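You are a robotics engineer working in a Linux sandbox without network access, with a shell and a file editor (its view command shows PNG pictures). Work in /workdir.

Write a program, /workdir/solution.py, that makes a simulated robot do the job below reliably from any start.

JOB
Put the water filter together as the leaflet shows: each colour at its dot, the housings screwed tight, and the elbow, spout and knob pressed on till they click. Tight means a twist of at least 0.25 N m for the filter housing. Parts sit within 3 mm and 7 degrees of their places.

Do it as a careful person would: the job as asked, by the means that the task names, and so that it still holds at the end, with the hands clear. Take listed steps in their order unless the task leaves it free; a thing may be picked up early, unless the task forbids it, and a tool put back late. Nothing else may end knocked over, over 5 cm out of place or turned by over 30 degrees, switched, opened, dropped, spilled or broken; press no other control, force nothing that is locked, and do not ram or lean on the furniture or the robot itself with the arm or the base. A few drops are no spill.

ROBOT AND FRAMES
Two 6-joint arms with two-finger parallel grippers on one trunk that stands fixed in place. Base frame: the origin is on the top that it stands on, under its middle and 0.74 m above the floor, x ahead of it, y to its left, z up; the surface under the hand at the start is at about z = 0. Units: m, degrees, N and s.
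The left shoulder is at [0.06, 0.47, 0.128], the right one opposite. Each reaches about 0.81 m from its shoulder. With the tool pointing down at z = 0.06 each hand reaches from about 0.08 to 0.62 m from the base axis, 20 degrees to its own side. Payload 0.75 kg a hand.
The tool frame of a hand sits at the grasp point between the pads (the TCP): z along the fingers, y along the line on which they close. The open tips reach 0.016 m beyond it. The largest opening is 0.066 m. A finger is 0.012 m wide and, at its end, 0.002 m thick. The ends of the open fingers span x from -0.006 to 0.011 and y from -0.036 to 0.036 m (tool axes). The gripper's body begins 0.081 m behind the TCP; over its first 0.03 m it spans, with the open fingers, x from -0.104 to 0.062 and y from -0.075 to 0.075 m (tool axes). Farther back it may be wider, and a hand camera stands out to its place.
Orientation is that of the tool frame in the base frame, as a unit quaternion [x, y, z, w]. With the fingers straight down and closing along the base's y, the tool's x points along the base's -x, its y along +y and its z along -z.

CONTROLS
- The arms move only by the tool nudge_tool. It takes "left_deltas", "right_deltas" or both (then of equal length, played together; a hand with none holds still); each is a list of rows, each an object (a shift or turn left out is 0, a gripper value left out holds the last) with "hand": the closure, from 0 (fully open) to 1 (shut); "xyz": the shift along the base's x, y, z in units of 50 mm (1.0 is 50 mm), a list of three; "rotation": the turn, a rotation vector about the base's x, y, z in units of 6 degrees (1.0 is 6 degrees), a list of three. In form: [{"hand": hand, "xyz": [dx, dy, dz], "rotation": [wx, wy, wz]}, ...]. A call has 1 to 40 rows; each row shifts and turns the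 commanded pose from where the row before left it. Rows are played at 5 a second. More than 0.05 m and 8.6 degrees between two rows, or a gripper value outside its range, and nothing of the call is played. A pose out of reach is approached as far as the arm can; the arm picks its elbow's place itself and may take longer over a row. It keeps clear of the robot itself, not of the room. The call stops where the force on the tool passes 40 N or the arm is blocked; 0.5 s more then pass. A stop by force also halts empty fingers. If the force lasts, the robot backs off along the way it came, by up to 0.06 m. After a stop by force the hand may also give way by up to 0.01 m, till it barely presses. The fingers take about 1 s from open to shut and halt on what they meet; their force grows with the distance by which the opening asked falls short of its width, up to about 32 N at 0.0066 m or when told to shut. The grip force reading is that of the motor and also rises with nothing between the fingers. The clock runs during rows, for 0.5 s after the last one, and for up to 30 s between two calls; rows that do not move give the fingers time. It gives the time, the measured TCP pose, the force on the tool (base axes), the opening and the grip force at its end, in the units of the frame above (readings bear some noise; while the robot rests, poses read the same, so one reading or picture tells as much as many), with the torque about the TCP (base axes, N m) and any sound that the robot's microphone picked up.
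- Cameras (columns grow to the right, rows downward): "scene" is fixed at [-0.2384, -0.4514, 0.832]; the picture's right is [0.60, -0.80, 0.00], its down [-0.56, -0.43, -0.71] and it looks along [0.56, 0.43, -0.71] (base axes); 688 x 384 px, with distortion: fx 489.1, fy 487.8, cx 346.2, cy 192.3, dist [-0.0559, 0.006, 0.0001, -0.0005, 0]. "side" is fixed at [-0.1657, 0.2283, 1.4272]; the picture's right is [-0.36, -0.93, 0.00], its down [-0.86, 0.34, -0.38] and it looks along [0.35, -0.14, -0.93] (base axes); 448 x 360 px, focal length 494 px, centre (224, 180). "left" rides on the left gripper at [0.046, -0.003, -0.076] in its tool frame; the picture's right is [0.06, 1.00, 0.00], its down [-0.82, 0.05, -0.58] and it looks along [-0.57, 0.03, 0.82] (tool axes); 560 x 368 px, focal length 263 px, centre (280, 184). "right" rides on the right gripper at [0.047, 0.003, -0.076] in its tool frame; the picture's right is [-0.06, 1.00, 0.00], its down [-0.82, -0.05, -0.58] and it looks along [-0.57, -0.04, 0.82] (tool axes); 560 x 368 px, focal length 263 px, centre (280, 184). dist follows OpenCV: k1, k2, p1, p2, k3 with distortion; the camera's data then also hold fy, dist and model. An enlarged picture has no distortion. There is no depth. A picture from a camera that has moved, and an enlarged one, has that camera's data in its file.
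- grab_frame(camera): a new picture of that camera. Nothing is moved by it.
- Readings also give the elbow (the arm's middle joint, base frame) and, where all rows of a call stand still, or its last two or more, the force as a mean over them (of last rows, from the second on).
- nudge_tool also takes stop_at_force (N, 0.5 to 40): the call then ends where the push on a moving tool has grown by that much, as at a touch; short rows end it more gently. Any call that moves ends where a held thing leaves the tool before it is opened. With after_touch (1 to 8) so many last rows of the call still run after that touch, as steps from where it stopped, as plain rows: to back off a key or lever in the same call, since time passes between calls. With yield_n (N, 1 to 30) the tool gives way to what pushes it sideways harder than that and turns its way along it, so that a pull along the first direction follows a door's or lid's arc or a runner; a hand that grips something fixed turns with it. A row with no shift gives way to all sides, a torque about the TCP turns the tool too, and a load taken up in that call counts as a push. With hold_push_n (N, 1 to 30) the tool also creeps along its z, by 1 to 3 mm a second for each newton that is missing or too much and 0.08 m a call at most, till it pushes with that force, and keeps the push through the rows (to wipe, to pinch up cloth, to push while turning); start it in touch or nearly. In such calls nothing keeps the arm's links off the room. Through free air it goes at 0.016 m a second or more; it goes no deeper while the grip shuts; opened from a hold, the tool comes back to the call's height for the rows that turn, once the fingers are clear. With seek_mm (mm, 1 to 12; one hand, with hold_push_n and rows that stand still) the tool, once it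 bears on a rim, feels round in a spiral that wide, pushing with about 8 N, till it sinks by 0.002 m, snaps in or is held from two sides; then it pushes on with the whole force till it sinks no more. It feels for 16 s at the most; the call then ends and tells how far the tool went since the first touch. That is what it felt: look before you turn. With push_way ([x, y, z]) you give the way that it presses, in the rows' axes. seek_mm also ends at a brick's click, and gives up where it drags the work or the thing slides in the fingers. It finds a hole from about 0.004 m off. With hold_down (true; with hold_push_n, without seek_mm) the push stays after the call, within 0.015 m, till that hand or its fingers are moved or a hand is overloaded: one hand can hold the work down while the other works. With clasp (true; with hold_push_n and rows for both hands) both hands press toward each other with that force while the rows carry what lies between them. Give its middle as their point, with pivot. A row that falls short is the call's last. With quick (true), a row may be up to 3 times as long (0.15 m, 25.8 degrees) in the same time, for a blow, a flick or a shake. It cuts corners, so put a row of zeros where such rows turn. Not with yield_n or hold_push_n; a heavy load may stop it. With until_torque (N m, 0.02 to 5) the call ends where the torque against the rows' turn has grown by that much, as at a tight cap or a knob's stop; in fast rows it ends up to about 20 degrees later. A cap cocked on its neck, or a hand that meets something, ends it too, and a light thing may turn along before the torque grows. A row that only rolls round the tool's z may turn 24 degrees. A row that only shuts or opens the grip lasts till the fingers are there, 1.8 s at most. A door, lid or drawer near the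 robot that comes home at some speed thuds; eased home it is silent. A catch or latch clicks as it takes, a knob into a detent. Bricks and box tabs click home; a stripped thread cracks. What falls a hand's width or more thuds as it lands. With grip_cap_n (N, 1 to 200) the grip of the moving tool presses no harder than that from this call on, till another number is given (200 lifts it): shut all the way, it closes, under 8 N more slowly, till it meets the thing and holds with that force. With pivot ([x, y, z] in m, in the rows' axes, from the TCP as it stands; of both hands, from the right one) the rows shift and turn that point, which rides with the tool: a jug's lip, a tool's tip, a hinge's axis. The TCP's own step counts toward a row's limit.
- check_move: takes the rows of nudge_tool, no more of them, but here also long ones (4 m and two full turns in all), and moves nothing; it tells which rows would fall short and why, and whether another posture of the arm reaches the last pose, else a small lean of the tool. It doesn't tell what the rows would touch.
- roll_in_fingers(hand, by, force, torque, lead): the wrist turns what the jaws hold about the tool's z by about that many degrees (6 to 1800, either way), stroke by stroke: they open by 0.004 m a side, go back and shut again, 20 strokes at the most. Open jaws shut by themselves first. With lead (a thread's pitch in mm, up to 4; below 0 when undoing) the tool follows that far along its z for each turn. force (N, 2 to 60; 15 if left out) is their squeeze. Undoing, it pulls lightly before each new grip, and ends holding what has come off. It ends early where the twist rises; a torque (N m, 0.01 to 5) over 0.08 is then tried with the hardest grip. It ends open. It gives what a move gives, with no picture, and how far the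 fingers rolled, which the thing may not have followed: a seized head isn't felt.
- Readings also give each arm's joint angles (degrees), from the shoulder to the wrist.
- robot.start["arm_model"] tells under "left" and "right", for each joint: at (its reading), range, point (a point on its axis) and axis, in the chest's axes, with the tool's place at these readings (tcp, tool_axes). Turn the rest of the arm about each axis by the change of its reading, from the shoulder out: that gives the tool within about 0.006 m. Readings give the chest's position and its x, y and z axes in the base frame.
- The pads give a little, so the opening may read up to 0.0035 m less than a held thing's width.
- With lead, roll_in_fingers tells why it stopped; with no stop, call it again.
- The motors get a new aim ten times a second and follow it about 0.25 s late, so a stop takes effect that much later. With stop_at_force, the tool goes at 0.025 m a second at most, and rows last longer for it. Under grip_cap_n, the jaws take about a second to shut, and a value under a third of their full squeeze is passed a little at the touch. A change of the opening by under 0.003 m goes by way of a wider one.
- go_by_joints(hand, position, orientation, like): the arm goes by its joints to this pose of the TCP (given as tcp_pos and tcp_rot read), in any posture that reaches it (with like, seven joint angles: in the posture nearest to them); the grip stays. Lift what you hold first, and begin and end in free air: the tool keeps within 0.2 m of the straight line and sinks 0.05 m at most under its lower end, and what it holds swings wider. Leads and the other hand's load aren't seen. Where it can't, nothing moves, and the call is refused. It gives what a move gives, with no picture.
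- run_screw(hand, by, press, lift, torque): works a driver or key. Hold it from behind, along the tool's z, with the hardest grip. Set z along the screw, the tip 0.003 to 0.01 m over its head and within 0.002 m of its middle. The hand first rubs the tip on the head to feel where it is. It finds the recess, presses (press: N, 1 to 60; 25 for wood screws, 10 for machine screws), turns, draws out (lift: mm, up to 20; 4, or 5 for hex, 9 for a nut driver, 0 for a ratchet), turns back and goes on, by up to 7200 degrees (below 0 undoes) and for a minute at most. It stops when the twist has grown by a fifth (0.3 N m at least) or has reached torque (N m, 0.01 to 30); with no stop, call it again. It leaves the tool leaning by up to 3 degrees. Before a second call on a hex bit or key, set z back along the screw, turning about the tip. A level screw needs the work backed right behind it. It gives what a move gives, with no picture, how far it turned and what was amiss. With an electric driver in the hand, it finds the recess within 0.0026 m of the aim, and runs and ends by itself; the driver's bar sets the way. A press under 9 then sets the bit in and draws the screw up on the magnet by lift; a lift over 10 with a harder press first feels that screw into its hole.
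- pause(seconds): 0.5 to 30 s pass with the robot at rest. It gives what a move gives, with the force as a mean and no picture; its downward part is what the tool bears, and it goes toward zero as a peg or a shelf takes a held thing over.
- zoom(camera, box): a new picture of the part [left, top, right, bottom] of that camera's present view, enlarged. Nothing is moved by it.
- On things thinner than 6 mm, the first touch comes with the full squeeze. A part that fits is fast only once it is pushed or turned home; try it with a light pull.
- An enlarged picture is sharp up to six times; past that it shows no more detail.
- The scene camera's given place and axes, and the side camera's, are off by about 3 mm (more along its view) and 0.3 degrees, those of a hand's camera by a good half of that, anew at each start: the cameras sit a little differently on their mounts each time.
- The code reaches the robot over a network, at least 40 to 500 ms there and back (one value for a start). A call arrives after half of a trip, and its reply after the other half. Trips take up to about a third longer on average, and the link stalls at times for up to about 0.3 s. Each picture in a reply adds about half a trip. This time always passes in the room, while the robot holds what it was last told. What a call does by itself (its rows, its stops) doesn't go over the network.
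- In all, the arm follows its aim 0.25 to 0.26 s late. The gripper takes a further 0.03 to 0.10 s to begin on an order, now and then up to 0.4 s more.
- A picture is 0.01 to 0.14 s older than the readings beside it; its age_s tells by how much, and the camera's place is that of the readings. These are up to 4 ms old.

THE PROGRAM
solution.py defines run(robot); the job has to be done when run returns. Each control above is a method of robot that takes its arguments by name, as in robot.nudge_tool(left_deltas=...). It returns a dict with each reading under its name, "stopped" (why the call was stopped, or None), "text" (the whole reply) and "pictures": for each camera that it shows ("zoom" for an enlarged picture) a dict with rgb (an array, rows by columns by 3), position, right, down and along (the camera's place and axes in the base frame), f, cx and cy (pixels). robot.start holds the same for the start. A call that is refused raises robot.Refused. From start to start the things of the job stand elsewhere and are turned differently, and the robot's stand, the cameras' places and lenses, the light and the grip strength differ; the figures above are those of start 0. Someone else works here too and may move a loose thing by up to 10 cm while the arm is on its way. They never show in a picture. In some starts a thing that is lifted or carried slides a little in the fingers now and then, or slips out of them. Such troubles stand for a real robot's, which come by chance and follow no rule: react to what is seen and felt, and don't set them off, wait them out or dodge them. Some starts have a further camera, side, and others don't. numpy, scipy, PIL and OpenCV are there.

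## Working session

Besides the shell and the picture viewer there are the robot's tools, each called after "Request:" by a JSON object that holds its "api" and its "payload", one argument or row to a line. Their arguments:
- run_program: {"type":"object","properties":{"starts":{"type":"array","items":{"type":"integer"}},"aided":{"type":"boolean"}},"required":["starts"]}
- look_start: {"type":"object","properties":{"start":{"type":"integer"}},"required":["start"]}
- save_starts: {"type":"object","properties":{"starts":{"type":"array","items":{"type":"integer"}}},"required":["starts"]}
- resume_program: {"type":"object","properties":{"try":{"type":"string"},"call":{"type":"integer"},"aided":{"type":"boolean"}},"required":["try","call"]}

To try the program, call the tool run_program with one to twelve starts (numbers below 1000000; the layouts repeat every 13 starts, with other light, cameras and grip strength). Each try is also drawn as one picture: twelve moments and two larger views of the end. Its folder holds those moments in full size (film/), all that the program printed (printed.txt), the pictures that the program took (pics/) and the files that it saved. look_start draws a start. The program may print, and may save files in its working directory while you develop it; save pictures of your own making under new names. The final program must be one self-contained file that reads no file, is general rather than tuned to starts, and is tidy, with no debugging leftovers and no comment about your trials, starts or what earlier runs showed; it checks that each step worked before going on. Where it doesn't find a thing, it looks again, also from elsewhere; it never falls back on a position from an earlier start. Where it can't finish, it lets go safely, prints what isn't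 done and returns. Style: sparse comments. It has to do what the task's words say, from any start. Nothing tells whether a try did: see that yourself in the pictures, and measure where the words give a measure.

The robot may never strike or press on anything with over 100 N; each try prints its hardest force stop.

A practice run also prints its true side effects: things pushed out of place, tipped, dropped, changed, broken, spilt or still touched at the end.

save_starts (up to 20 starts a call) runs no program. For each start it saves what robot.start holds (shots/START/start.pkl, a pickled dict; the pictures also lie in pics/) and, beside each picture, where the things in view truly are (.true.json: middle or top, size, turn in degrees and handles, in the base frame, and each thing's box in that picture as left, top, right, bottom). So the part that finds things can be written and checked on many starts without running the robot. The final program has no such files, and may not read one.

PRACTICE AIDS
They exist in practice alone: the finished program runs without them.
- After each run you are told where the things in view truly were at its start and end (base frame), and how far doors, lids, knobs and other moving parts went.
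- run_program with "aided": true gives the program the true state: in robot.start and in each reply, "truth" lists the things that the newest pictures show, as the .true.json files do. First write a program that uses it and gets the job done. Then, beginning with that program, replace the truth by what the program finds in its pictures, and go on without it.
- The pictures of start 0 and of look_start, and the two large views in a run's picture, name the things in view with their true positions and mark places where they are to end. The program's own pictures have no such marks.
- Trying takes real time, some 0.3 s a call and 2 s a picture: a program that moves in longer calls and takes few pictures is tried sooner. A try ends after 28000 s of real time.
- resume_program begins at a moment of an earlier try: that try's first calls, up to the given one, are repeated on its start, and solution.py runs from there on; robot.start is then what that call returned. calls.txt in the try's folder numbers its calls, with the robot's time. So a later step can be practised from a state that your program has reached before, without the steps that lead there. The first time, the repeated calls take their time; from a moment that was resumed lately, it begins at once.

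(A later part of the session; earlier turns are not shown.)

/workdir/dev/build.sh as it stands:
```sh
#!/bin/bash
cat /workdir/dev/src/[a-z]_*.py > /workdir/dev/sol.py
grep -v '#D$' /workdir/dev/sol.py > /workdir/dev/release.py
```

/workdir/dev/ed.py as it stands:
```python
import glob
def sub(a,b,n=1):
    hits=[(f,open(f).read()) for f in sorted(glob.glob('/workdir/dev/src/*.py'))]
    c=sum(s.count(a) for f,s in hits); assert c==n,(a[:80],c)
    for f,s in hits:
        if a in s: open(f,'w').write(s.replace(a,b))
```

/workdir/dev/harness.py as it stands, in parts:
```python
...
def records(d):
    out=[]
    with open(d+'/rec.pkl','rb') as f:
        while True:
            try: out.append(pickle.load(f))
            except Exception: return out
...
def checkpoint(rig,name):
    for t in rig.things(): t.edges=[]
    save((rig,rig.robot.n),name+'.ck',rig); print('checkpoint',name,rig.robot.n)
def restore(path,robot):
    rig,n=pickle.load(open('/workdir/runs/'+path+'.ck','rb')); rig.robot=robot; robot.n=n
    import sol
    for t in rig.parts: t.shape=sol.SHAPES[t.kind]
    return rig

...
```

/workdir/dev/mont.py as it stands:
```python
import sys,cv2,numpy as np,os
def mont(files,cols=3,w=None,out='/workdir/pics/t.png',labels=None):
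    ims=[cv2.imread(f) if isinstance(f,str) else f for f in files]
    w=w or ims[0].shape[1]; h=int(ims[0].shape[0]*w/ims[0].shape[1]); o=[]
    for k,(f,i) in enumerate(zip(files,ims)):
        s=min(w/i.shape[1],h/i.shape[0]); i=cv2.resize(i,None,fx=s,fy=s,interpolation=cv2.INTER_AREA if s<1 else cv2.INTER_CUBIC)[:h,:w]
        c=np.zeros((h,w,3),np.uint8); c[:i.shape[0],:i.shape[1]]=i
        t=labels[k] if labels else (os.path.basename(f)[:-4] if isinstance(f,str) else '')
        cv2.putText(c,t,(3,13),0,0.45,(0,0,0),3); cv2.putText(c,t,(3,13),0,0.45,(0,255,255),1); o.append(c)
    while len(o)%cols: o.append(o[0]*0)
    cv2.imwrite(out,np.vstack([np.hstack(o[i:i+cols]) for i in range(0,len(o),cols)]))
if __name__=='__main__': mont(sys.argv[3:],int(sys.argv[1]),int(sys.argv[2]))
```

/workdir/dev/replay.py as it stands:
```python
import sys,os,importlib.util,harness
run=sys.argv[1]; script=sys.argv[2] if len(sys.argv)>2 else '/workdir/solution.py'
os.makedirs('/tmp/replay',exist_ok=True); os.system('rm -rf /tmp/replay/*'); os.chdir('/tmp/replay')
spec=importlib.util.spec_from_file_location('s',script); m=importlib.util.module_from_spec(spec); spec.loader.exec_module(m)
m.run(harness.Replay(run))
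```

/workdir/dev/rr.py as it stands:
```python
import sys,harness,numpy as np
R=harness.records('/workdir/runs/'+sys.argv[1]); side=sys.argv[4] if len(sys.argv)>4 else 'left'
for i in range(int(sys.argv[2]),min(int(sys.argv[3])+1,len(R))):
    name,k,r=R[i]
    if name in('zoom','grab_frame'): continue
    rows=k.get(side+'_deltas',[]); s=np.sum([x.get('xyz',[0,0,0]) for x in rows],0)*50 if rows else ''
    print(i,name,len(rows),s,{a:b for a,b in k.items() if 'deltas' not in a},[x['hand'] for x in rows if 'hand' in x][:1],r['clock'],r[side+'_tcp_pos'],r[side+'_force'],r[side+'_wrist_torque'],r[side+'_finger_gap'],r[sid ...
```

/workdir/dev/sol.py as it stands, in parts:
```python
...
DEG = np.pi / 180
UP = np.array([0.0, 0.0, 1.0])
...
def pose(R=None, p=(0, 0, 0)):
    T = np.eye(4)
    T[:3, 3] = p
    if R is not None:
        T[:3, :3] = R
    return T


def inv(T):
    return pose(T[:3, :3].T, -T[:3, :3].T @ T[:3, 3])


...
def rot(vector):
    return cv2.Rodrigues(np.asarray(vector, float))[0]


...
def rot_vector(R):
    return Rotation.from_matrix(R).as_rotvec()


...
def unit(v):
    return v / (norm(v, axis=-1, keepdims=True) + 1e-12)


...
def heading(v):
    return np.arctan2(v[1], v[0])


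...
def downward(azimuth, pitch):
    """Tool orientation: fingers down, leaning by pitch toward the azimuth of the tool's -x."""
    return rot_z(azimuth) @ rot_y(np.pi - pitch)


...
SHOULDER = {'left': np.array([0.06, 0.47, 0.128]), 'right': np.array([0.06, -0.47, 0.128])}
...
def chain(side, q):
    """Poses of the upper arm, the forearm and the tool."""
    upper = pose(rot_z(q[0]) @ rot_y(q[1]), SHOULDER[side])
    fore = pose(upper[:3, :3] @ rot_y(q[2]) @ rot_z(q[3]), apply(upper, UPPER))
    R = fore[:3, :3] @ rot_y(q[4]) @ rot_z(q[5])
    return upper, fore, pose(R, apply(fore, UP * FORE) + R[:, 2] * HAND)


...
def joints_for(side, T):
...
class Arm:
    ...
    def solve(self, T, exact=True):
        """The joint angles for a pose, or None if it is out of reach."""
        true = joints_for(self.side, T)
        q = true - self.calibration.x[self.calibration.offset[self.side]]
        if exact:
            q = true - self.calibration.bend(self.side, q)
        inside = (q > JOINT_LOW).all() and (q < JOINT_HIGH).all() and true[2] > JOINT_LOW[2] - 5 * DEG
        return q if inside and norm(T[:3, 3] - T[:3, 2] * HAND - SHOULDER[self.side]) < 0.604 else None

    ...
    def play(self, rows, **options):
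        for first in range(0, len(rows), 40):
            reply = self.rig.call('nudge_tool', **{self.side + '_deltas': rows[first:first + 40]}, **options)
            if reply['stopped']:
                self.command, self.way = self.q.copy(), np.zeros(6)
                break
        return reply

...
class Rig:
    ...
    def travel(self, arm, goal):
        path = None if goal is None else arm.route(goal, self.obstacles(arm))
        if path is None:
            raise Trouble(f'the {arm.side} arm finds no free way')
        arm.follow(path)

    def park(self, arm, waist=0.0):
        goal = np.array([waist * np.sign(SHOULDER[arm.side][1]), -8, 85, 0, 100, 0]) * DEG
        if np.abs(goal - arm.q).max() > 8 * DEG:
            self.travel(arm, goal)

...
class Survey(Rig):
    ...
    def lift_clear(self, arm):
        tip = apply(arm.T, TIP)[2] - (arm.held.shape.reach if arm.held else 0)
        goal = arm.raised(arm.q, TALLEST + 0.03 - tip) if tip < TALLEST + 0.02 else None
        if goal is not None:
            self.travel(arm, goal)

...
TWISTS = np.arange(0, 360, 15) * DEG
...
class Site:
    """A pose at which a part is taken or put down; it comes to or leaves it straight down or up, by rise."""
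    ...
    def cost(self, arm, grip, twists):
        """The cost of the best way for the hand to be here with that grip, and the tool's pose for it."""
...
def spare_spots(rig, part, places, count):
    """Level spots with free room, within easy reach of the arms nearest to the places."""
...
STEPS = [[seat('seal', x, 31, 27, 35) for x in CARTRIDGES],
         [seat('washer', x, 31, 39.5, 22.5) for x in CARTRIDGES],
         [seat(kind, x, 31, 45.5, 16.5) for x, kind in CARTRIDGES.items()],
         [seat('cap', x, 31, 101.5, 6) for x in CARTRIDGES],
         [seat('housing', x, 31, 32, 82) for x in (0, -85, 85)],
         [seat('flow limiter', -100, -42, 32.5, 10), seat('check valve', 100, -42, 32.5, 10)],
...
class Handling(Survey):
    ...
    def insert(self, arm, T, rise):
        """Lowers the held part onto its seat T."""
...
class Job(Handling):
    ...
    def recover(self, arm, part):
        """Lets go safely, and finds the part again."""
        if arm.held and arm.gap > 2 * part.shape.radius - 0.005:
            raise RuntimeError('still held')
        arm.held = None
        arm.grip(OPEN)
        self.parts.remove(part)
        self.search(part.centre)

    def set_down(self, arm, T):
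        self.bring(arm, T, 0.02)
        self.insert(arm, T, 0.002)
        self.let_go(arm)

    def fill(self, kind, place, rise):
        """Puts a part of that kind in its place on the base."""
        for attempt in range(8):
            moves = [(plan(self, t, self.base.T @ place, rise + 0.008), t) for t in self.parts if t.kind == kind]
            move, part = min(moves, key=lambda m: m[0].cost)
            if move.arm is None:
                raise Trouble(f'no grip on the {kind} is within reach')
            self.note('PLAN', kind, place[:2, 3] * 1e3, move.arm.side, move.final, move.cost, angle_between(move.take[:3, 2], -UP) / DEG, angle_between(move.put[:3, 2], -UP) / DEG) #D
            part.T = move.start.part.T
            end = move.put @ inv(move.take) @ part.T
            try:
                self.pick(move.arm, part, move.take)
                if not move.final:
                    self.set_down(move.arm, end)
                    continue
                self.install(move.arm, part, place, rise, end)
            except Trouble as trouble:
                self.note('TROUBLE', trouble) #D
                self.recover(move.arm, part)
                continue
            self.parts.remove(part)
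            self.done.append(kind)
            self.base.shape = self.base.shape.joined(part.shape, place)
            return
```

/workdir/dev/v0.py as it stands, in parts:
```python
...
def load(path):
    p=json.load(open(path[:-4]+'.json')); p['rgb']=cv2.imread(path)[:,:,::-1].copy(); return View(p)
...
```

```bash
cd /workdir/dev; cat > ../solution.py <<'EOF'
import sys; sys.path.insert(0,'/workdir/dev')
from sol import *
import harness
@harness.logged
def run(robot):
    rig=harness.restore('014_start1/step0',robot)
    for k,step in list(enumerate(STEPS))[1:4]:
        for s in step: rig.fill(*s)
        harness.checkpoint(rig,f'step{k}')
    return robot.clock
EOF
sed -i 's/m.run(harness.Replay(run))/r=harness.Replay(run); r.i=int(os.environ.get("AT",0)); m.run(r)/' replay.py
AT=99 python3 replay.py 014_start1 >/dev/null; grep -E "(sight|held|seated) washer" /tmp/replay/out.txt | cut -c1-120; cd /tmp/replay/fits;  python3 /workdir/dev/mont.py 3 420 003_held.jpg 008_sight.jpg 009_held.jpg
```

```text
191@189[1] sight washer 0.31 [-0.4,-0.2,0.8] z 12.85 tilt 0.18
194@191[2] sight washer 0.33 [-0.3,0.3,-0.] z 12.84 tilt 0.71
207@202[3] held washer 0.49 [-0.1,-0.1,0.4] [-0.6,0.5,0.2]
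219@213[6] seated washer 0.28 [-0.1,-0.,0.1] [0.397,-0.615,0.01]
223@216[7] sight washer 0.39 [-0.3,0.5,0.5] z 12.76 tilt 0.41
226@217[8] sight washer 0.38 [0.1,0.1,-0.2] z 12.55 tilt 0.49[ WARN:0@0.009] global loadsave.cpp:275 findDecoder imread_('009_held.jpg'): can't open/read file: check file path/integrity
Traceback (most recent call last):
  File "/workdir/dev/mont.py", line 12, in <module>
    if __name__=='__main__': mont(sys.argv[3:],int(sys.argv[1]),int(sys.argv[2]))
                             ~~~~^^^^^^^^^^^^^^^^^^^^^^^^^^^^^^^^^^^^^^^^^^^^^^^^
  File "/workdir/dev/mont.py", line 6, in mont
    s=min(w/i.shape[1],h/i.shape[0]); i=cv2.resize(i,None,fx=s,fy=s,interpolation=cv2.INTER_AREA if s<1 else cv2.INTER_CUBIC)[:h,:w]
            ^^^^^^^
AttributeError: 'NoneType' object has no attribute 'shape'
```

```bash
cd /workdir/dev; python3 - <<'EOF'
from ed import sub
sub('''        """The joint angles for a pose, or None if it is out of reach."""''','''        """The joint angles for a pose, or None if it is out of reach; plans, not exact, keep some reach in hand."""''')
sub("SHOULDER[self.side]) < 0.604 else None","SHOULDER[self.side]) < (0.604 if exact else 0.595) else None")
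sub('''        if arm.held and arm.gap > 2 * part.shape.radius - 0.005:
            raise RuntimeError('still held')
''','''        if arm.held and arm.gap > 2 * part.shape.radius - 0.005:
            return self.put_aside(arm)
''')
sub('''    def fill(self, kind, place, rise):''','''    def put_aside(self, arm):
        part = arm.held
        self.lift_clear(arm)
        sites = [Site(self, part, pose(None, spot)) for spot in spare_spots(self, part, (part.centre, SHOULDER[arm.side]), 7)]
        _, put = min((site.cost(arm, inv(arm.grasp), TWISTS) for site in sites), key=lambda option: option[0])
        self.set_down(arm, put @ arm.grasp)

    def fill(self, kind, place, rise):''')
EOF
./build.sh
```

```text
(no output)
```

Request:
{"api": "resume_program", "payload": {
  "try": "014_start1",
  "call": 186
}}

```text
start 1: the program ran to its end; ended at 381 s after 225 calls; force stops 0; side effects: none; picture: runs/015_start1/film.png
truly, at the start (base frame, m): filter base middle [0.405, 0.015, 0.043], turned -90.0 degrees; housing seal middle [0.157, 0.114, 0.003], turned 165.0 degrees; cartridge washer middle [0.493, 0.211, 0.015], turned 81.0 degrees; sediment cartridge middle [0.502, 0.307, 0.043], turned -86.0 degrees; cartridge cap middle [0.122, -0.162, 0.006], turned 111.0 degrees; housing seal middle [0.261, 0.208, 0.015], turned -63.0 degrees; cartridge washer middle [0.416, 0.292, 0.015], turned -12.0 degrees; carbon cartridge middle [0.43, 0.396, 0.043], turned -85.0 degrees; cartridge cap middle [0.346, -0.473, 0.006], turned 174.0 degrees; housing seal middle [0.274, 0.11, 0.015], turned -153.0 degrees; cartridge washer middle [0.102, 0.226, 0.003], turned 176.0 degrees; mineral cartridge middle [0.17, 0.209, 0.031], turned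 -23.0 degrees; cartridge cap middle [0.529, -0.349, 0.013], turned 129.0 degrees; flow limiter middle [0.202, -0.027, 0.009], turned -26.0 degrees; check valve middle [0.235, -0.239, 0.021], turned -54.0 degrees; filter housing middle [0.45, -0.175, 0.057], turned -90.0 degrees
truly, at the end (base frame, m): filter base middle [0.405, 0.015, 0.043], turned -90.0 degrees; housing seal middle [0.435, -0.069, 0.041], turned 47.0 degrees; cartridge washer middle [0.437, 0.013, 0.072], turned 74.0 degrees; sediment cartridge middle [0.436, 0.1, 0.088], turned -107.0 degrees; cartridge cap middle [0.122, -0.162, 0.006], turned 111.0 degrees; housing seal middle [0.435, 0.101, 0.041], turned -61.0 degrees; cartridge washer middle [0.435, 0.1, 0.054], turned -34.0 degrees; carbon cartridge middle [0.251, 0.572, 0.018], turned 142.0 degrees; cartridge cap middle [0.346, -0.473, 0.006], turned 174.0 degrees; housing seal middle [0.436, 0.015, 0.041], turned -152.0 degrees; cartridge washer middle [0.437, -0.074, 0.071], turned 129.0 degrees; mineral cartridge middle [0.17, 0.209, 0.031], turned -23.0 degrees; cartridge cap middle [0.529, -0.349, 0.013], turned 129.0 degrees; flow limiter middle [0.202, -0.027, 0.009], turned -26.0 degrees; check valve middle [0.235, -0.239, 0.021], turned -54.0 degrees; filter housing middle [0.45, -0.175, 0.057], turned -90.0 degrees
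le "/workdir/dev/sol.py", line 1174, in likely_spots
    free = 1 - view.covered(things)
               ~~~~~~~~~~~~^^^^^^^^
  File "/workdir/dev/sol.py", line 519, in covered
    cv2.polylines(mask, [hull], True, 1, int(min(0.006 * self.f / depth.mean(), 12)) + 2)
    ~~~~~~~~~~~~~^^^^^^^^^^^^^^^^^^^^^^^^^^^^^^^^^^^^^^^^^^^^^^^^^^^^^^^^^^^^^^^^^^^^^^^^
cv2.error: OpenCV(4.12.0) /io/opencv/modules/imgproc/src/drawing.cpp:2057: error: (-215:Assertion failed) pts && npts && ncontours >= 0 && 0 <= thickness && thickness <= MAX_THICKNESS && 0 <= shift && shift <= XY_SHIFT in function 'polylines'

 cpu 7
```

```bash
cd /workdir; grep -E '^[0-9]+@|^check' runs/015_start1/out.txt | cut -c1-150
```

```text
186@0 PLAN washer [-85.,31.] left True 0.13 0.10 0.00
191@189[1] sight washer 0.29 [-0.4,-0.1,0.7] z 12.79 tilt 0.13
194@191[2] sight washer 0.34 [-0.3,0.1,-0.1] z 12.67 tilt 0.52
203@199 grip [0.1,0.1,-1.7] [0.6,-1.,-2.] [1.2,-0.9,-2.] gap 28.70
207@202[3] held washer 0.46 [0.1,-0.2,1.2] [2.,4.6,-3.8]
207@202[4] base 0.53 1.25 [0.2,0.1,-0.1] [0.406,0.016,-1.576]
211@208 insert [0.1,-0.3,0.8] tilt 0.71 end [2.2,-2.1,15.9] 1.57 [-4.8,5.1,17.6]
215@210[5] base 0.45 1.84 [0.1,0.2,0.1] [0.406,0.016,-1.576]
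215@210[6] seated washer 0.01 [-0.1,-0.,-0.8] [-0.1,0.2,-0.]
215@210 PLAN washer [0.,31.] left True 0.27 8.03 8.00
219@213[7] sight washer 0.38 [-0.2,0.6,0.4] z 12.69 tilt 0.27
222@214[8] sight washer 0.38 [0.1,-0.1,0.2] z 12.90 tilt 0.51
231@222 grip [-0.,0.1,1.6] [-1.,0.3,-1.1] [-0.9,0.7,-1.6] gap 28.70
235@226[9] held washer 0.66 [-0.6,-0.1,-0.] [-0.,-0.2,0.]
235@226[10] base 0.53 6.44 [0.82,-0.241,-0.383] [0.406,0.016,-1.576]
243@235 insert [-0.9,-0.5,-1.4] tilt 0.37 end [1.9,-1.7,18.3] 1.97 [-4.2,3.4,16.7]
247@237[11] base 0.45 12.72 [0.384,0.023,0.036] [0.406,0.015,-1.576]
247@237[12] seated washer 0.00 [0.,0.1,0.9] [0.218,-0.079,0.003]
247@237 PLAN washer [85.,31.] left True 1.12 29.19 29.00
251@242[13] sight washer 0.49 [2.6,1.5,0.7] z 0.74 tilt 0.39
254@243[14] sight washer 0.46 [-0.7,0.2,0.1] z 0.83 tilt 0.33
261@250 grip [-0.1,-0.3,-0.3] [0.284,-0.89,-0.79] [0.307,0.012,-0.897] gap 29.00
265@254[15] held washer 0.75 [-2.1,-0.3,0.9] [-0.8,-0.3,-4.3]
265@254[16] base 0.75 2.61 [-0.,-0.2,-0.2] [0.406,0.015,-1.576]
273@263 insert [-0.1,0.,0.8] tilt 1.29 end [1.6,-2.8,17.2] 1.95 [-4.,6.4,15.]
277@266[17] base 0.59 5.22 [-0.,-0.2,-0.3] [0.407,0.015,-1.576]
277@266[18] seated washer 0.01 [-0.,-0.1,-1.2] [-0.3,0.2,0.]
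checkpoint step1 277
277@266 PLAN sediment cartridge [-85.,31.] left True 0.05 0.77 0.00
281@271[19] sight sediment cartridge 0.72 [-0.1,-1.2,0.2] z 12.03 tilt 0.51
284@272[20] sight sediment cartridge 0.54 [0.,-0.1,0.] z 12.04 tilt 0.62
292@279 grip [0.809,-0.716,0.913] [-0.8,0.8,-0.9] [-0.8,0.9,-0.5] gap 34.90
296@283[21] held sediment cartridge 0.59 [-0.,-0.2,0.1] [-0.4,0.2,0.]
296@283[22] base 0.50 4.45 [0.33,-0.376,0.358] [0.407,0.015,-1.576]
304@291 insert [1.4,-1.,2.3] tilt 0.52 end [0.478,0.007,-0.69] 0.08 [-0.1,-1.,9.]
308@293[23] base 0.57 8.17 [0.1,0.,0.7] [0.407,0.015,-1.576]
308@293[24] seated sediment cartridge 0.76 [0.417,0.419,-0.738] [0.,-0.3,1.]
308@293 PLAN carbon cartridge [0.,31.] left True 0.24 15.41 15.00
312@297[25] sight carbon cartridge 0.72 [0.625,-1.549,-0.495] z 11.08 tilt 0.75
315@298[26] sight carbon cartridge 0.71 [-0.,-0.,-0.3] z 10.81 tilt 0.76
323@306 grip [-0.4,-0.,-1.3] [0.224,0.179,1.258] [0.2,1.8,0.8] gap 34.80
325@309 TROUBLE the left arm was stopped: stopped in row 8 (left hand): the held thing left the tool; the commanded pose is now the measured one
385@347 found carbon cartridge 0.82 [244.7,542.6,17.8] 92.45
385@347 PLAN carbon cartridge [0.,31.] left False 2.49 27.57 60.00
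390@358[27] sight carbon cartridge 0.70 [-0.9,-2.3,1.1] z 16.28 tilt 89.95
393@359[28] sight carbon cartridge 0.67 [-0.4,-0.,-0.2] z 16.09 tilt 89.47
401@367 grip [6.,-0.2,-17.1] [-5.5,0.4,17.5] [-1.3,2.1,21.6] gap 0.20
402@368 TROUBLE the carbon cartridge is not in the fingers
```

```bash
cd /workdir/dev; python3 rr.py 015_start1 21 27 | cut -c1-230; python3 rr.py 014_start1 124 130 | cut -c1-230; cd ../runs/015_start1/fits; python3 /workdir/dev/mont.py 3 500 003_held.jpg 005_base.jpg 006_seated.jpg 009_held.jpg 012_seated.jpg 018_seated.jpg
```

```text
22 nudge_tool 2 [3.729 3.453 6.084] {} [] 203.8 [0.4367, 0.104, 0.0899] [4.0, -3.3, -0.6] [0.03, -0.04, 0.04] 0.0287 23.1 None {}
23 nudge_tool 1 [2.075 0.227 0.291] {} [] 204.6 [0.4378, 0.1043, 0.0904] [4.4, -2.8, 0.3] [0.04, 0.03, 0.0] 0.0287 23.1 None {}
24 nudge_tool 1 [ 1.326  0.464 -0.055] {} [] 205.4 [0.4386, 0.1045, 0.0906] [0.8, -1.2, 0.1] [0.02, 0.0, 0.04] 0.0287 22.7 None {}
25 nudge_tool 9 [ -3.039  -2.79  -38.258] {} [] 207.8 [0.4409, 0.1023, 0.0827] [-4.8, 5.1, 17.6] [0.12, 0.28, -0.07] 0.0291 22.8 None {}
26 nudge_tool 1 [0 0 0] {} [0.33333333333333337] 208.8 [0.4392, 0.1006, 0.0696] [-2.0, 0.4, 8.3] [0.19, -0.01, 0.0] 0.0438 0.1 None {}
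27 nudge_tool 4 [-0.051  1.707 60.4  ] {} [] 210.1 [0.4354, 0.1037, 0.1074] [-1.0, 0.4, -2.2] [-0.03, 0.01, -0.04] 0.0438 0.1 None {}
124 nudge_tool 1 [-1.406 -0.165  0.117] {} [] 205.4 [0.4391, 0.1043, 0.0959] [-3.9, 3.9, -0.7] [0.04, -0.05, 0.01] 0.0285 23.0 None {}
125 nudge_tool 1 [-1.312 -0.257  0.116] {} [] 206.2 [0.4374, 0.1042, 0.0968] [-4.4, 3.7, -1.6] [0.03, -0.04, 0.02] 0.0285 23.4 None {}
126 nudge_tool 1 [ 1.513 -0.837 -1.514] {} [] 207.0 [0.4388, 0.1028, 0.0967] [-3.6, 3.1, -0.1] [-0.03, 0.03, 0.06] 0.0285 23.7 None {}
127 nudge_tool 1 [-1.64   2.266  0.194] {} [] 207.8 [0.4383, 0.1036, 0.0962] [-2.6, 0.5, -0.5] [0.01, 0.03, -0.02] 0.0285 23.0 None {}
128 nudge_tool 9 [ -4.11   -1.514 -32.137] {} [] 210.2 [0.4381, 0.1035, 0.0708] [1.0, -1.2, 4.4] [-0.01, 0.01, -0.04] 0.0285 23.2 None {}
129 nudge_tool 1 [0 0 0] {} [0.3363636363636364] 211.1 [0.4389, 0.1045, 0.069] [1.6, -0.6, 3.1] [-0.08, 0.05, -0.02] 0.0438 0.0 None {}
130 nudge_tool 5 [ 3.67  -2.427 52.841] {} [] 212.7 [0.4396, 0.1033, 0.1094] [-2.5, 1.7, -1.3] [-0.06, -0.06, 0.02] 0.0438 0.0 None {}
```

View /workdir/pics/t.png

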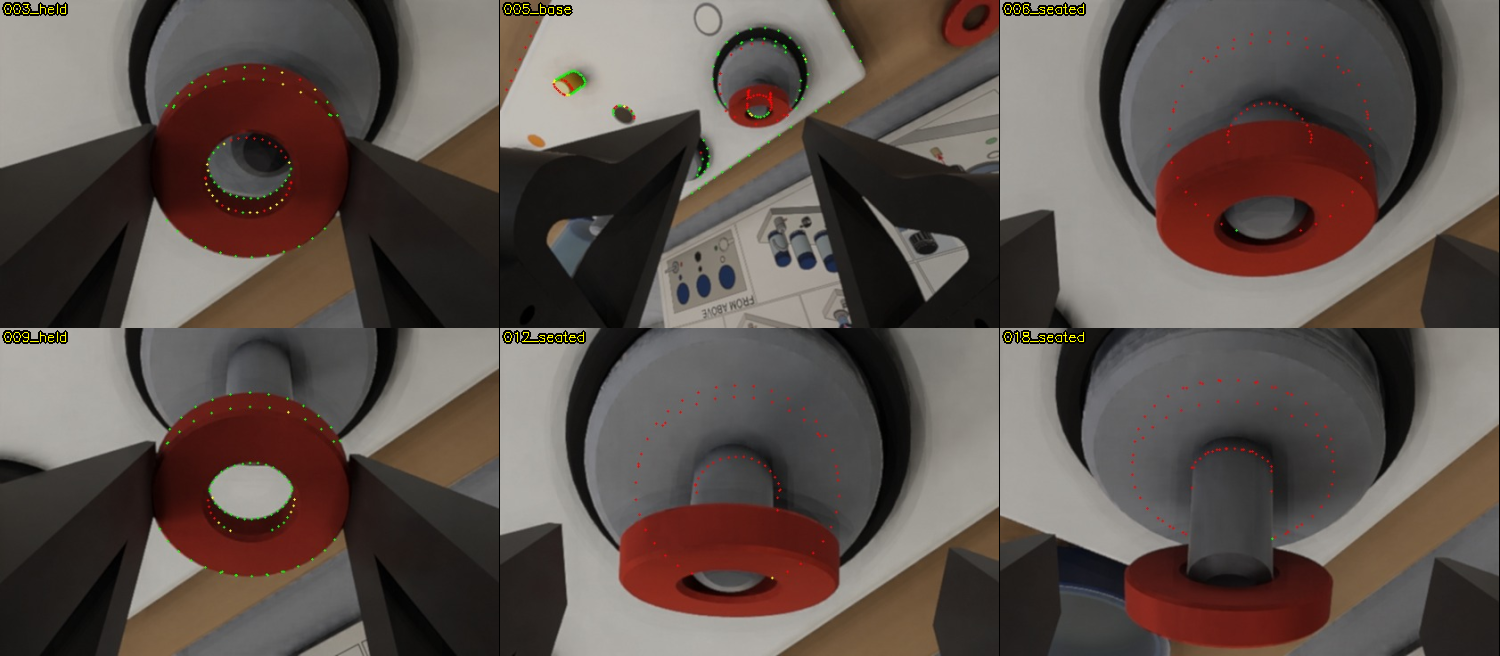

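```bash
cd /workdir/dev; cat > fr.py <<'EOF'
from sol import *
import harness,pickle,sys
np.set_printoptions(suppress=True,linewidth=220,precision=2)
def series(run,ck,side):
    R=harness.records('/workdir/runs/'+run); out=[]
    def T(r): return pose(Rotation.from_quat(r[side+'_tcp_rot']).as_matrix(),r[side+'_tcp_pos'])
    C=chain(side,pickle.load(open('/workdir/runs/'+ck+'.ck','rb'))[0].arms[side].command)[2] if ck else T(R[0][2])
    q=joints_for(side,T(R[0][2])); c=joints_for(side,C)
    for i,(name,k,r) in enumerate(R[1:],1):
        rows=k.get(side+'_deltas',[])
        for x in rows: C=pose(rot(np.array(x.get('rotation',[0,0,0]))*6*DEG)@C[:3,:3],C[:3,3]+np.array(x.get('xyz',[0,0,0]))*.05)
        if side+'_tcp_pos' not in r: continue
        if rows and r['stopped']: C=T(r)
        q2,c2=joints_for(side,T(r)),joints_for(side,C)
        out.append((i,name,len(rows),(c2-c)/DEG,(q2-q)/DEG,(c2-q2)/DEG,q2,r)); q,c=q2,c2
    return out
if __name__=='__main__':
    for i,name,n,dc,dq,e,q,r in series('015_start1','014_start1/step0','left')[int(sys.argv[1]):int(sys.argv[2])]:
        if n or np.abs(dq).max()>.03: print(i,n,*[f'{a:6.2f}{b:6.2f}{c:6.2f} |' for a,b,c in zip(dc[:5],dq,e)],'zoom' if not n else '')
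EOF
python3 fr.py 2 58
```

```text
3 7 -25.44-24.61 -0.28 |  23.73 22.66  0.45 |  17.26 16.97  0.94 |  -3.00 -2.96 -0.29 | -35.20-34.59 -0.94 | 
6 2  -0.01 -0.08 -0.21 |   2.57  2.33  0.70 |   1.97  2.71  0.20 |  -0.05 -0.12 -0.22 |  -4.35 -5.04 -0.25 | 
9 2   0.32 -0.00  0.11 |   1.40  1.27  0.83 |   0.42  0.74 -0.12 |  -0.28 -0.48 -0.02 |  -0.98 -1.38  0.15 | 
10 1   0.00 -0.02  0.13 |  -0.00  0.30  0.53 |  -0.00 -0.05 -0.07 |   0.62  0.55  0.05 |  -0.09  0.32 -0.25 | 
11 1   0.00  0.05  0.08 |  -0.00  0.00  0.53 |  -0.00  0.05 -0.12 |  -0.29 -0.13 -0.11 |  -0.47 -0.66 -0.07 | 
12 1   0.00 -0.07  0.15 |  -1.58 -0.60 -0.45 |  -0.00  0.07 -0.19 |  -0.17  0.04 -0.32 |   0.64  0.41  0.16 | 
13 1   0.00  0.01  0.14 |  -0.00 -0.13 -0.32 |   0.00  0.16 -0.35 |   0.03 -0.05 -0.24 |  -0.46 -0.38  0.08 | 
14 1   0.00  0.01  0.13 |   0.00 -0.03 -0.29 |   0.00  0.03 -0.38 |   0.11  0.00 -0.13 |   0.15  0.00  0.23 | 
15 1   0.00 -0.01  0.14 |   0.00 -0.02 -0.26 |   0.00  0.02 -0.39 |   0.07  0.00 -0.06 |   0.03  0.01  0.25 | 
16 3   0.32  0.03  0.43 |   2.38  1.35  0.76 |  -1.09 -0.42 -1.06 |  -0.34 -0.20 -0.20 |  -0.37 -0.28  0.15 | 
17 1   0.00 -0.01  0.44 |   0.00  0.09  0.67 |   0.00 -0.15 -0.91 |   0.00  0.13 -0.33 |   0.00  0.08  0.07 | 
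18 3  -0.22 -0.01  0.23 |  -3.58 -2.24 -0.67 |  -1.19 -1.22 -0.89 |   0.22  0.27 -0.38 |   3.43  3.25  0.26 | 
19 8 -18.54-18.45  0.13 |  22.35 20.50  1.19 | -44.69-43.79 -1.78 |   0.21  0.04 -0.21 |  23.53 22.46  1.33 | 
22 2   1.41  1.15  0.38 |  -5.18 -3.08 -0.91 |   8.12  7.11 -0.78 |  -2.38 -2.44 -0.15 |  -8.85 -7.96  0.44 | 
23 1   0.38  0.24  0.53 |  -0.00 -0.18 -0.73 |  -0.00  0.25 -1.02 |  -0.59 -0.38 -0.36 |  -0.36 -0.43  0.51 | 
24 1   0.00  0.10  0.42 |  -0.00 -0.01 -0.72 |  -0.00 -0.01 -1.02 |   0.36 -0.08  0.08 |  -0.20 -0.11  0.41 | 
25 9  -0.63 -0.05 -0.15 |   3.17  0.33  2.13 |   1.77  1.01 -0.26 |   0.43  0.05  0.46 |  -2.92 -2.28 -0.23 | 
26 1   0.00 -0.38  0.23 |   0.00  1.25  0.88 |   0.00  0.30 -0.56 |   0.00  0.31  0.15 |   0.00 -0.73  0.51 | 
27 4   0.17  0.03  0.36 |  -4.60 -2.61 -1.12 |  -3.56 -2.79 -1.34 |   0.02 -0.04  0.21 |   5.55  5.47  0.59 | 
30 1   0.00  0.05  0.32 |   0.00  0.08 -1.19 |   0.00 -0.29 -1.05 |   0.00  0.00  0.21 |   0.00  0.21  0.37 | 
31 6  13.38 13.61  0.08 |  -4.19 -5.82  0.43 |  18.16 17.11  0.00 |   0.65  0.86 -0.00 | -14.70-14.27 -0.06 | 
34 2  -0.08  0.04 -0.04 |   2.76  2.65  0.55 |   0.83  1.17 -0.34 |  -0.43 -0.28 -0.15 |  -3.34 -3.72  0.32 | 
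37 2  -0.41 -0.06 -0.39 |   1.39  1.20  0.74 |  -1.56 -0.20 -1.70 |  -0.06  0.02 -0.23 |  -0.02 -0.42  0.71 | 
38 1  -0.00  0.01 -0.41 |  -0.00  0.16  0.58 |  -0.00 -0.09 -1.61 |  -0.30 -0.61  0.09 |  -0.34 -0.47  0.85 | 
39 1   0.00 -0.05 -0.35 |   0.00  0.10  0.49 |  -0.00 -0.17 -1.44 |   0.50  0.30  0.29 |   0.52  0.70  0.67 | 
40 1   0.00  0.03 -0.38 |  -0.00  0.03  0.46 |  -0.00 -0.13 -1.30 |   0.11  0.03  0.37 |  -0.68 -0.23  0.23 | 
41 1   0.00 -0.02 -0.36 |  -0.00  0.02  0.44 |  -0.00  0.01 -1.31 |   0.01  0.03  0.34 |   0.39 -0.25  0.86 | 
42 1   0.00 -0.01 -0.36 |   0.00  0.05  0.39 |  -0.00 -0.07 -1.24 |   0.02  0.09  0.27 |   0.44  0.38  0.92 | 
43 1   0.00  0.03 -0.39 |  -0.00  0.01  0.38 |  -0.00 -0.02 -1.21 |  -0.11 -0.14  0.29 |   0.05  0.11  0.87 | 
44 2  -0.07 -0.07 -0.39 |   0.27  0.09  0.57 |   1.17  0.57 -0.62 |   0.27  0.13  0.44 |  -1.01 -0.66  0.52 | 
45 1   0.00 -0.04 -0.34 |   0.00  0.10  0.46 |   0.00 -0.10 -0.52 |   0.00  0.27  0.17 |   0.00  0.12  0.40 | 
46 3   0.00 -0.03 -0.32 |  -2.95 -1.53 -0.95 |  -2.26 -1.32 -1.46 |   0.05  0.09  0.13 |   3.35  3.07  0.68 | 
47 8 -20.31-20.64  0.01 |  17.44 17.34 -0.85 | -40.33-42.00  0.21 |   2.41  2.74 -0.20 |  22.42 23.03  0.07 | 
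50 3   0.86  0.48  0.39 |   2.90  1.24  0.81 |  -0.85  0.51 -1.15 |  -0.88 -0.87 -0.22 |  -0.07 -0.86  0.86 | 
51 1  -0.00  0.05  0.34 |  -0.00  0.06  0.75 |  -0.00 -0.00 -1.15 |   0.14 -0.12  0.05 |   0.52  0.16  1.22 | 
52 1  -0.00 -0.01  0.35 |  -0.00 -0.03  0.78 |  -0.00  0.07 -1.22 |   0.08  0.00  0.13 |  -0.06 -0.04  1.21 | 
53 1  -0.00 -0.05  0.40 |  -0.00  0.44  0.34 |  -0.00 -0.23 -0.98 |   0.14  0.11  0.15 |  -0.11  0.36  0.74 | 
54 1  -0.00  0.00  0.40 |  -2.22 -0.38 -1.49 |  -0.00  0.02 -1.00 |   0.10  0.20  0.05 |  -0.27 -0.05  0.52 | 
55 1  -0.00  0.06  0.33 |  -0.26 -0.09 -1.66 |  -0.00 -0.14 -0.86 |  -0.33 -0.06 -0.22 |  -0.11  0.08  0.32 | 
56 1  -0.00 -0.01  0.34 |  -0.00 -0.38 -1.27 |  -0.00  0.31 -1.16 |  -0.29  0.05 -0.55 |  -0.05 -0.28  0.55 | 
57 9  -0.51 -0.02 -0.15 |   2.05 -1.33  2.10 |   5.25  4.09 -0.00 |   0.49 -0.12  0.06 |  -4.95 -4.36 -0.04 | 
58 1   0.00  0.17 -0.32 |   0.00  1.37  0.73 |   0.00  0.67 -0.67 |   0.00 -0.00  0.06 |   0.00 -0.49  0.45 | 
59 4   0.17 -0.03 -0.13 |  -4.17 -1.99 -1.45 |  -3.77 -3.16 -1.28 |  -0.15 -0.02 -0.07 |   5.49  5.51  0.43 | 
62 1   0.00 -0.02 -0.11 |   0.00 -0.12 -1.33 |   0.00  0.10 -1.38 |   0.00  0.05 -0.12 |   0.00 -0.08  0.51 | 
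63 12 -57.82-58.37  0.44 | -51.31-53.26  0.62 |  99.67 97.55  0.74 |  33.52 33.44 -0.03 | -26.26-23.41 -2.34 | 
66 2   4.05  3.26  1.23 |   3.62  3.82  0.42 |   2.37  2.37  0.74 |   3.55  3.50  0.02 |  -6.03 -6.06 -2.31 | 
69 2   1.38  1.34  1.26 |   1.02  0.94  0.50 |   0.50  0.52  0.72 |   0.97  1.06 -0.08 |  -1.80 -1.86 -2.25 | 
70 1   0.79  1.14  0.91 |   0.48  0.35  0.63 |   0.44  0.54  0.62 |  -0.22 -0.06 -0.24 |  -1.60 -1.84 -2.01 | 
71 1  -0.00  0.03  0.87 |  -0.00  0.05  0.58 |  -0.00  0.12  0.50 |  -0.32 -0.08 -0.48 |  -0.19 -0.15 -2.05 | 
72 1  -0.00 -0.02  0.89 |  -0.00  0.16  0.42 |  -0.00 -0.02  0.51 |   0.19 -0.09 -0.20 |  -0.26 -0.33 -1.98 | 
73 1  -0.00  0.24  0.65 |  -1.27 -0.64 -0.21 |   0.00 -0.01  0.52 |  -0.21 -0.47  0.06 |   0.52  0.12 -1.58 | 
74 2  -0.79 -0.39  0.25 |   2.15  1.18  0.75 |   0.30  0.34  0.47 |   1.46  1.59 -0.06 |  -1.31 -1.05 -1.84 | 
75 1   0.00 -0.04  0.28 |   0.00 -0.09  0.83 |   0.00  0.14  0.33 |   0.00 -0.03 -0.04 |   0.00  0.01 -1.85 | 
76 3  -0.50 -0.49  0.27 |  -5.12 -3.82 -0.46 |  -2.29 -1.66 -0.30 |  -2.53 -2.02 -0.55 |   6.00  5.85 -1.69 | 
77 15  49.44 49.79 -0.09 |  51.90 50.96  0.47 | -93.98-93.32 -0.95 | -40.78-40.99 -0.34 |   3.67  1.33  0.65 | 
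80 2  -1.16 -0.82 -0.43 |   1.45  1.40  0.53 |  -2.82 -1.67 -2.10 |   1.58  1.30 -0.07 |   1.20  0.83  1.02 | 
```

```bash
cd /workdir/dev; cp ../solution.py ../sol_steps.py; cat > ../solution.py <<'EOF'
import sys; sys.path.insert(0,'/workdir/dev')
from sol import *
import harness
@harness.logged
def run(robot):
    rig=harness.restore('014_start1/step0',robot)
    arm=rig.arms['left']; rig.park(rig.arms['right'])
    goal=pose(downward(heading(np.array([.436,.015,0])-SHOULDER['left']),10*DEG),(.436,.015,.13))
    rig.travel(arm,arm.solve(goal))
    rad=unit((goal[:3,3]-SHOULDER['left'])*[1,1,0]); A=np.array([rad,np.cross(UP,rad),UP])
    def step(dq):
        a=chain('left',arm.command)[2]; arm.command=arm.command+dq; b=chain('left',arm.command)[2]
        arm.play([{'xyz':((b[:3,3]-a[:3,3])/.05).tolist(),'rotation':(rot_vector(b[:3,:3]@a[:3,:3].T)/(6*DEG)).tolist()}])
        return A@(b[:3,3]-a[:3,3])*1e3
    for j,s,n in((4,.1,10),(3,.1,10),(1,.25,10),(0,.1,10),(2,.2,10)):
        p0=arm.reading[:3,3].copy(); out=[]
        for sign in(1,-1,1):
            for k in range(n):
                d=step(np.eye(6)[j]*s*sign*DEG); out.append(A@(arm.reading[:3,3]-p0)*1e3)
        print('joint',j,'step',d); 
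        for r in np.array(out).T: print(' '.join(f'{x:.1f}' for x in r))
    return robot.clock
EOF
```

```text
(no output)
```

Request:
{"api": "resume_program", "payload": {
  "try": "014_start1",
  "call": 186
}}

```text
start 1: the program ran to its end; ended at 308 s after 152 calls; force stops 0; side effects: none; picture: runs/016_start1/film.png
truly, at the start (base frame, m): filter base middle [0.405, 0.015, 0.043], turned -90.0 degrees; housing seal middle [0.157, 0.114, 0.003], turned 165.0 degrees; cartridge washer middle [0.493, 0.211, 0.015], turned 81.0 degrees; sediment cartridge middle [0.502, 0.307, 0.043], turned -86.0 degrees; cartridge cap middle [0.122, -0.162, 0.006], turned 111.0 degrees; housing seal middle [0.261, 0.208, 0.015], turned -63.0 degrees; cartridge washer middle [0.416, 0.292, 0.015], turned -12.0 degrees; carbon cartridge middle [0.43, 0.396, 0.043], turned -85.0 degrees; cartridge cap middle [0.346, -0.473, 0.006], turned 174.0 degrees; housing seal middle [0.274, 0.11, 0.015], turned -153.0 degrees; cartridge washer middle [0.102, 0.226, 0.003], turned 176.0 degrees; mineral cartridge middle [0.17, 0.209, 0.031], turned -23.0 degrees; cartridge cap middle [0.529, -0.349, 0.013], turned 129.0 degrees; flow limiter middle [0.202, -0.027, 0.009], turned -26.0 degrees; check valve middle [0.235, -0.239, 0.021], turned -54.0 degrees; filter housing middle [0.45, -0.175, 0.057], turned -90.0 degrees
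truly, at the end (base frame, m): filter base middle [0.405, 0.015, 0.043], turned -90.0 degrees; housing seal middle [0.435, -0.069, 0.041], turned 47.0 degrees; cartridge washer middle [0.493, 0.211, 0.015], turned 81.0 degrees; sediment cartridge middle [0.502, 0.307, 0.043], turned -86.0 degrees; cartridge cap middle [0.122, -0.162, 0.006], turned 111.0 degrees; housing seal middle [0.435, 0.101, 0.041], turned -61.0 degrees; cartridge washer middle [0.416, 0.292, 0.015], turned -12.0 degrees; carbon cartridge middle [0.43, 0.396, 0.043], turned -85.0 degrees; cartridge cap middle [0.346, -0.473, 0.006], turned 174.0 degrees; housing seal middle [0.435, 0.016, 0.041], turned -152.0 degrees; cartridge washer middle [0.102, 0.226, 0.003], turned 176.0 degrees; mineral cartridge middle [0.17, 0.209, 0.031], turned -23.0 degrees; cartridge cap middle [0.529, -0.349, 0.013], turned 129.0 degrees; flow limiter middle [0.202, -0.027, 0.009], turned -26.0 degrees; check valve middle [0.235, -0.239, 0.021], turned -54.0 degrees; filter housing middle [0.45, -0.175, 0.057], turned -90.0 degrees
308.2 cpu 0
```

```bash
cd /workdir; cat runs/016_start1/out.txt
```

```text
joint 4 step [-0.345 -0.007 -0.05 ]
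1.5 0.2 0.3 0.1 0.0 -0.5 -0.5 -3.2 -2.9 -2.8 -2.8 -2.6 -2.5 -2.4 -1.4 -0.5 -0.3 -0.9 -0.8 -0.6 -0.6 -0.4 0.0 0.5 -0.3 -0.3 -2.6 -2.3 -2.3 -1.7
-0.1 -0.2 -0.1 0.0 0.0 0.2 0.2 0.3 0.3 0.4 0.4 0.5 0.5 0.6 0.6 0.0 0.6 0.6 0.7 0.6 0.6 0.6 0.6 0.8 0.7 0.7 0.7 0.8 0.8 0.9
0.5 -1.6 -1.6 -6.3 -6.8 -9.4 -9.4 -8.7 -8.6 -8.5 -8.4 -7.5 -7.3 -7.2 -4.0 -5.0 -8.3 -8.3 -8.1 -5.9 -5.8 -5.7 -5.6 -6.4 -9.8 -9.9 -8.4 -8.3 -8.2 -8.2
joint 3 step [-0.005  0.348 -0.012]
-0.7 -1.5 -1.5 -1.8 -2.0 -1.9 -1.8 -1.8 -2.2 -2.1 -2.1 -1.6 -1.7 -1.7 -1.6 -1.6 -1.5 -1.2 -1.2 -1.7 -1.5 -1.5 -1.4 -0.1 -0.1 -0.1 -0.1 -1.0 -1.0 -1.0
0.2 0.4 0.5 0.5 0.5 0.7 0.7 2.5 2.6 2.6 2.6 2.9 3.0 3.0 2.3 2.3 2.3 1.8 1.8 1.1 1.0 1.1 1.0 1.4 1.4 1.4 1.4 3.3 3.5 3.4
-2.6 -2.4 -2.4 -2.3 -2.2 -0.9 -0.7 -0.6 -0.5 -0.3 -0.2 0.9 1.0 1.1 1.2 1.3 1.4 1.5 1.5 2.3 3.1 3.1 3.1 3.3 3.2 3.1 3.1 3.0 3.0 3.1
joint 1 step [-0.082 -0.002 -2.546]
1.1 0.1 0.4 0.2 0.1 1.3 1.1 -0.4 -0.5 0.2 -1.4 0.0 -1.3 -0.4 -1.3 -2.3 -1.5 0.4 -1.1 0.6 -0.7 -0.3 0.5 0.6 -0.8 -1.0 0.1 -0.1 0.3 -0.5
-0.1 0.0 0.0 -0.1 0.2 0.1 0.2 0.0 0.2 0.1 0.1 0.4 0.7 0.1 0.4 0.6 0.5 0.5 0.5 0.6 0.9 1.0 0.5 0.6 0.4 0.7 0.7 0.6 0.9 0.8
-0.4 -2.0 -2.1 -6.2 -9.1 -9.1 -11.2 -15.4 -16.3 -17.9 -20.0 -19.4 -21.2 -23.1 -23.0 -22.9 -18.5 -14.9 -15.1 -10.1 -9.4 -9.1 -8.8 -8.9 -13.3 -12.6 -13.5 -14.3 -16.0 -19.3
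joint 0 step [-0.025  1.018  0.   ]
0.0 -0.9 -1.0 -1.0 -0.9 -0.9 -1.0 -0.7 -0.7 0.5 0.7 0.2 -0.4 -0.2 -0.2 -0.4 -0.6 -0.7 -0.0 -1.3 -1.0 -0.8 -0.6 -0.6 -1.4 -1.4 -0.1 1.3 0.9 0.5
0.0 0.1 0.3 0.5 1.5 2.7 4.0 5.4 5.8 7.2 8.1 8.1 8.3 8.4 8.4 8.3 8.3 5.6 5.6 4.7 4.7 4.8 4.8 4.8 4.6 4.6 4.9 5.3 5.1 6.6
-0.2 -3.1 -3.0 -2.9 -3.1 -2.9 -3.0 -3.1 -3.5 -4.1 -6.7 -6.8 -6.7 -7.1 -7.1 -7.2 -7.2 -7.4 -7.5 -6.6 -6.2 -5.9 -5.9 -5.9 -5.4 -5.3 -3.2 -5.9 -6.4 -8.2
joint 2 step [-0.641 -0.023 -1.091]
-0.8 -2.4 -4.3 -3.2 -3.6 -5.0 -4.3 -4.3 -6.3 -7.1 -7.8 -5.2 -6.3 -4.2 -4.2 -4.7 -3.0 -3.4 -1.8 -2.3 -2.3 -2.2 -2.6 -5.0 -4.3 -4.0 -6.5 -6.4 -6.7 -7.1
0.5 1.0 0.9 1.1 1.4 1.3 1.4 1.6 1.6 1.6 1.9 2.3 2.5 2.0 2.0 2.0 2.5 2.5 2.1 2.2 2.2 2.6 2.5 2.6 2.6 2.5 2.6 2.7 2.9 3.0
-1.8 -7.4 -7.3 -7.1 -8.3 -4.8 -5.1 -6.5 -10.3 -10.4 -8.8 -8.4 -7.9 -5.9 -5.9 -4.5 -2.9 -1.7 -3.5 -3.5 -3.3 -3.3 -7.0 -5.5 -5.2 -7.3 -8.3 -8.2 -9.4 -11.8
```

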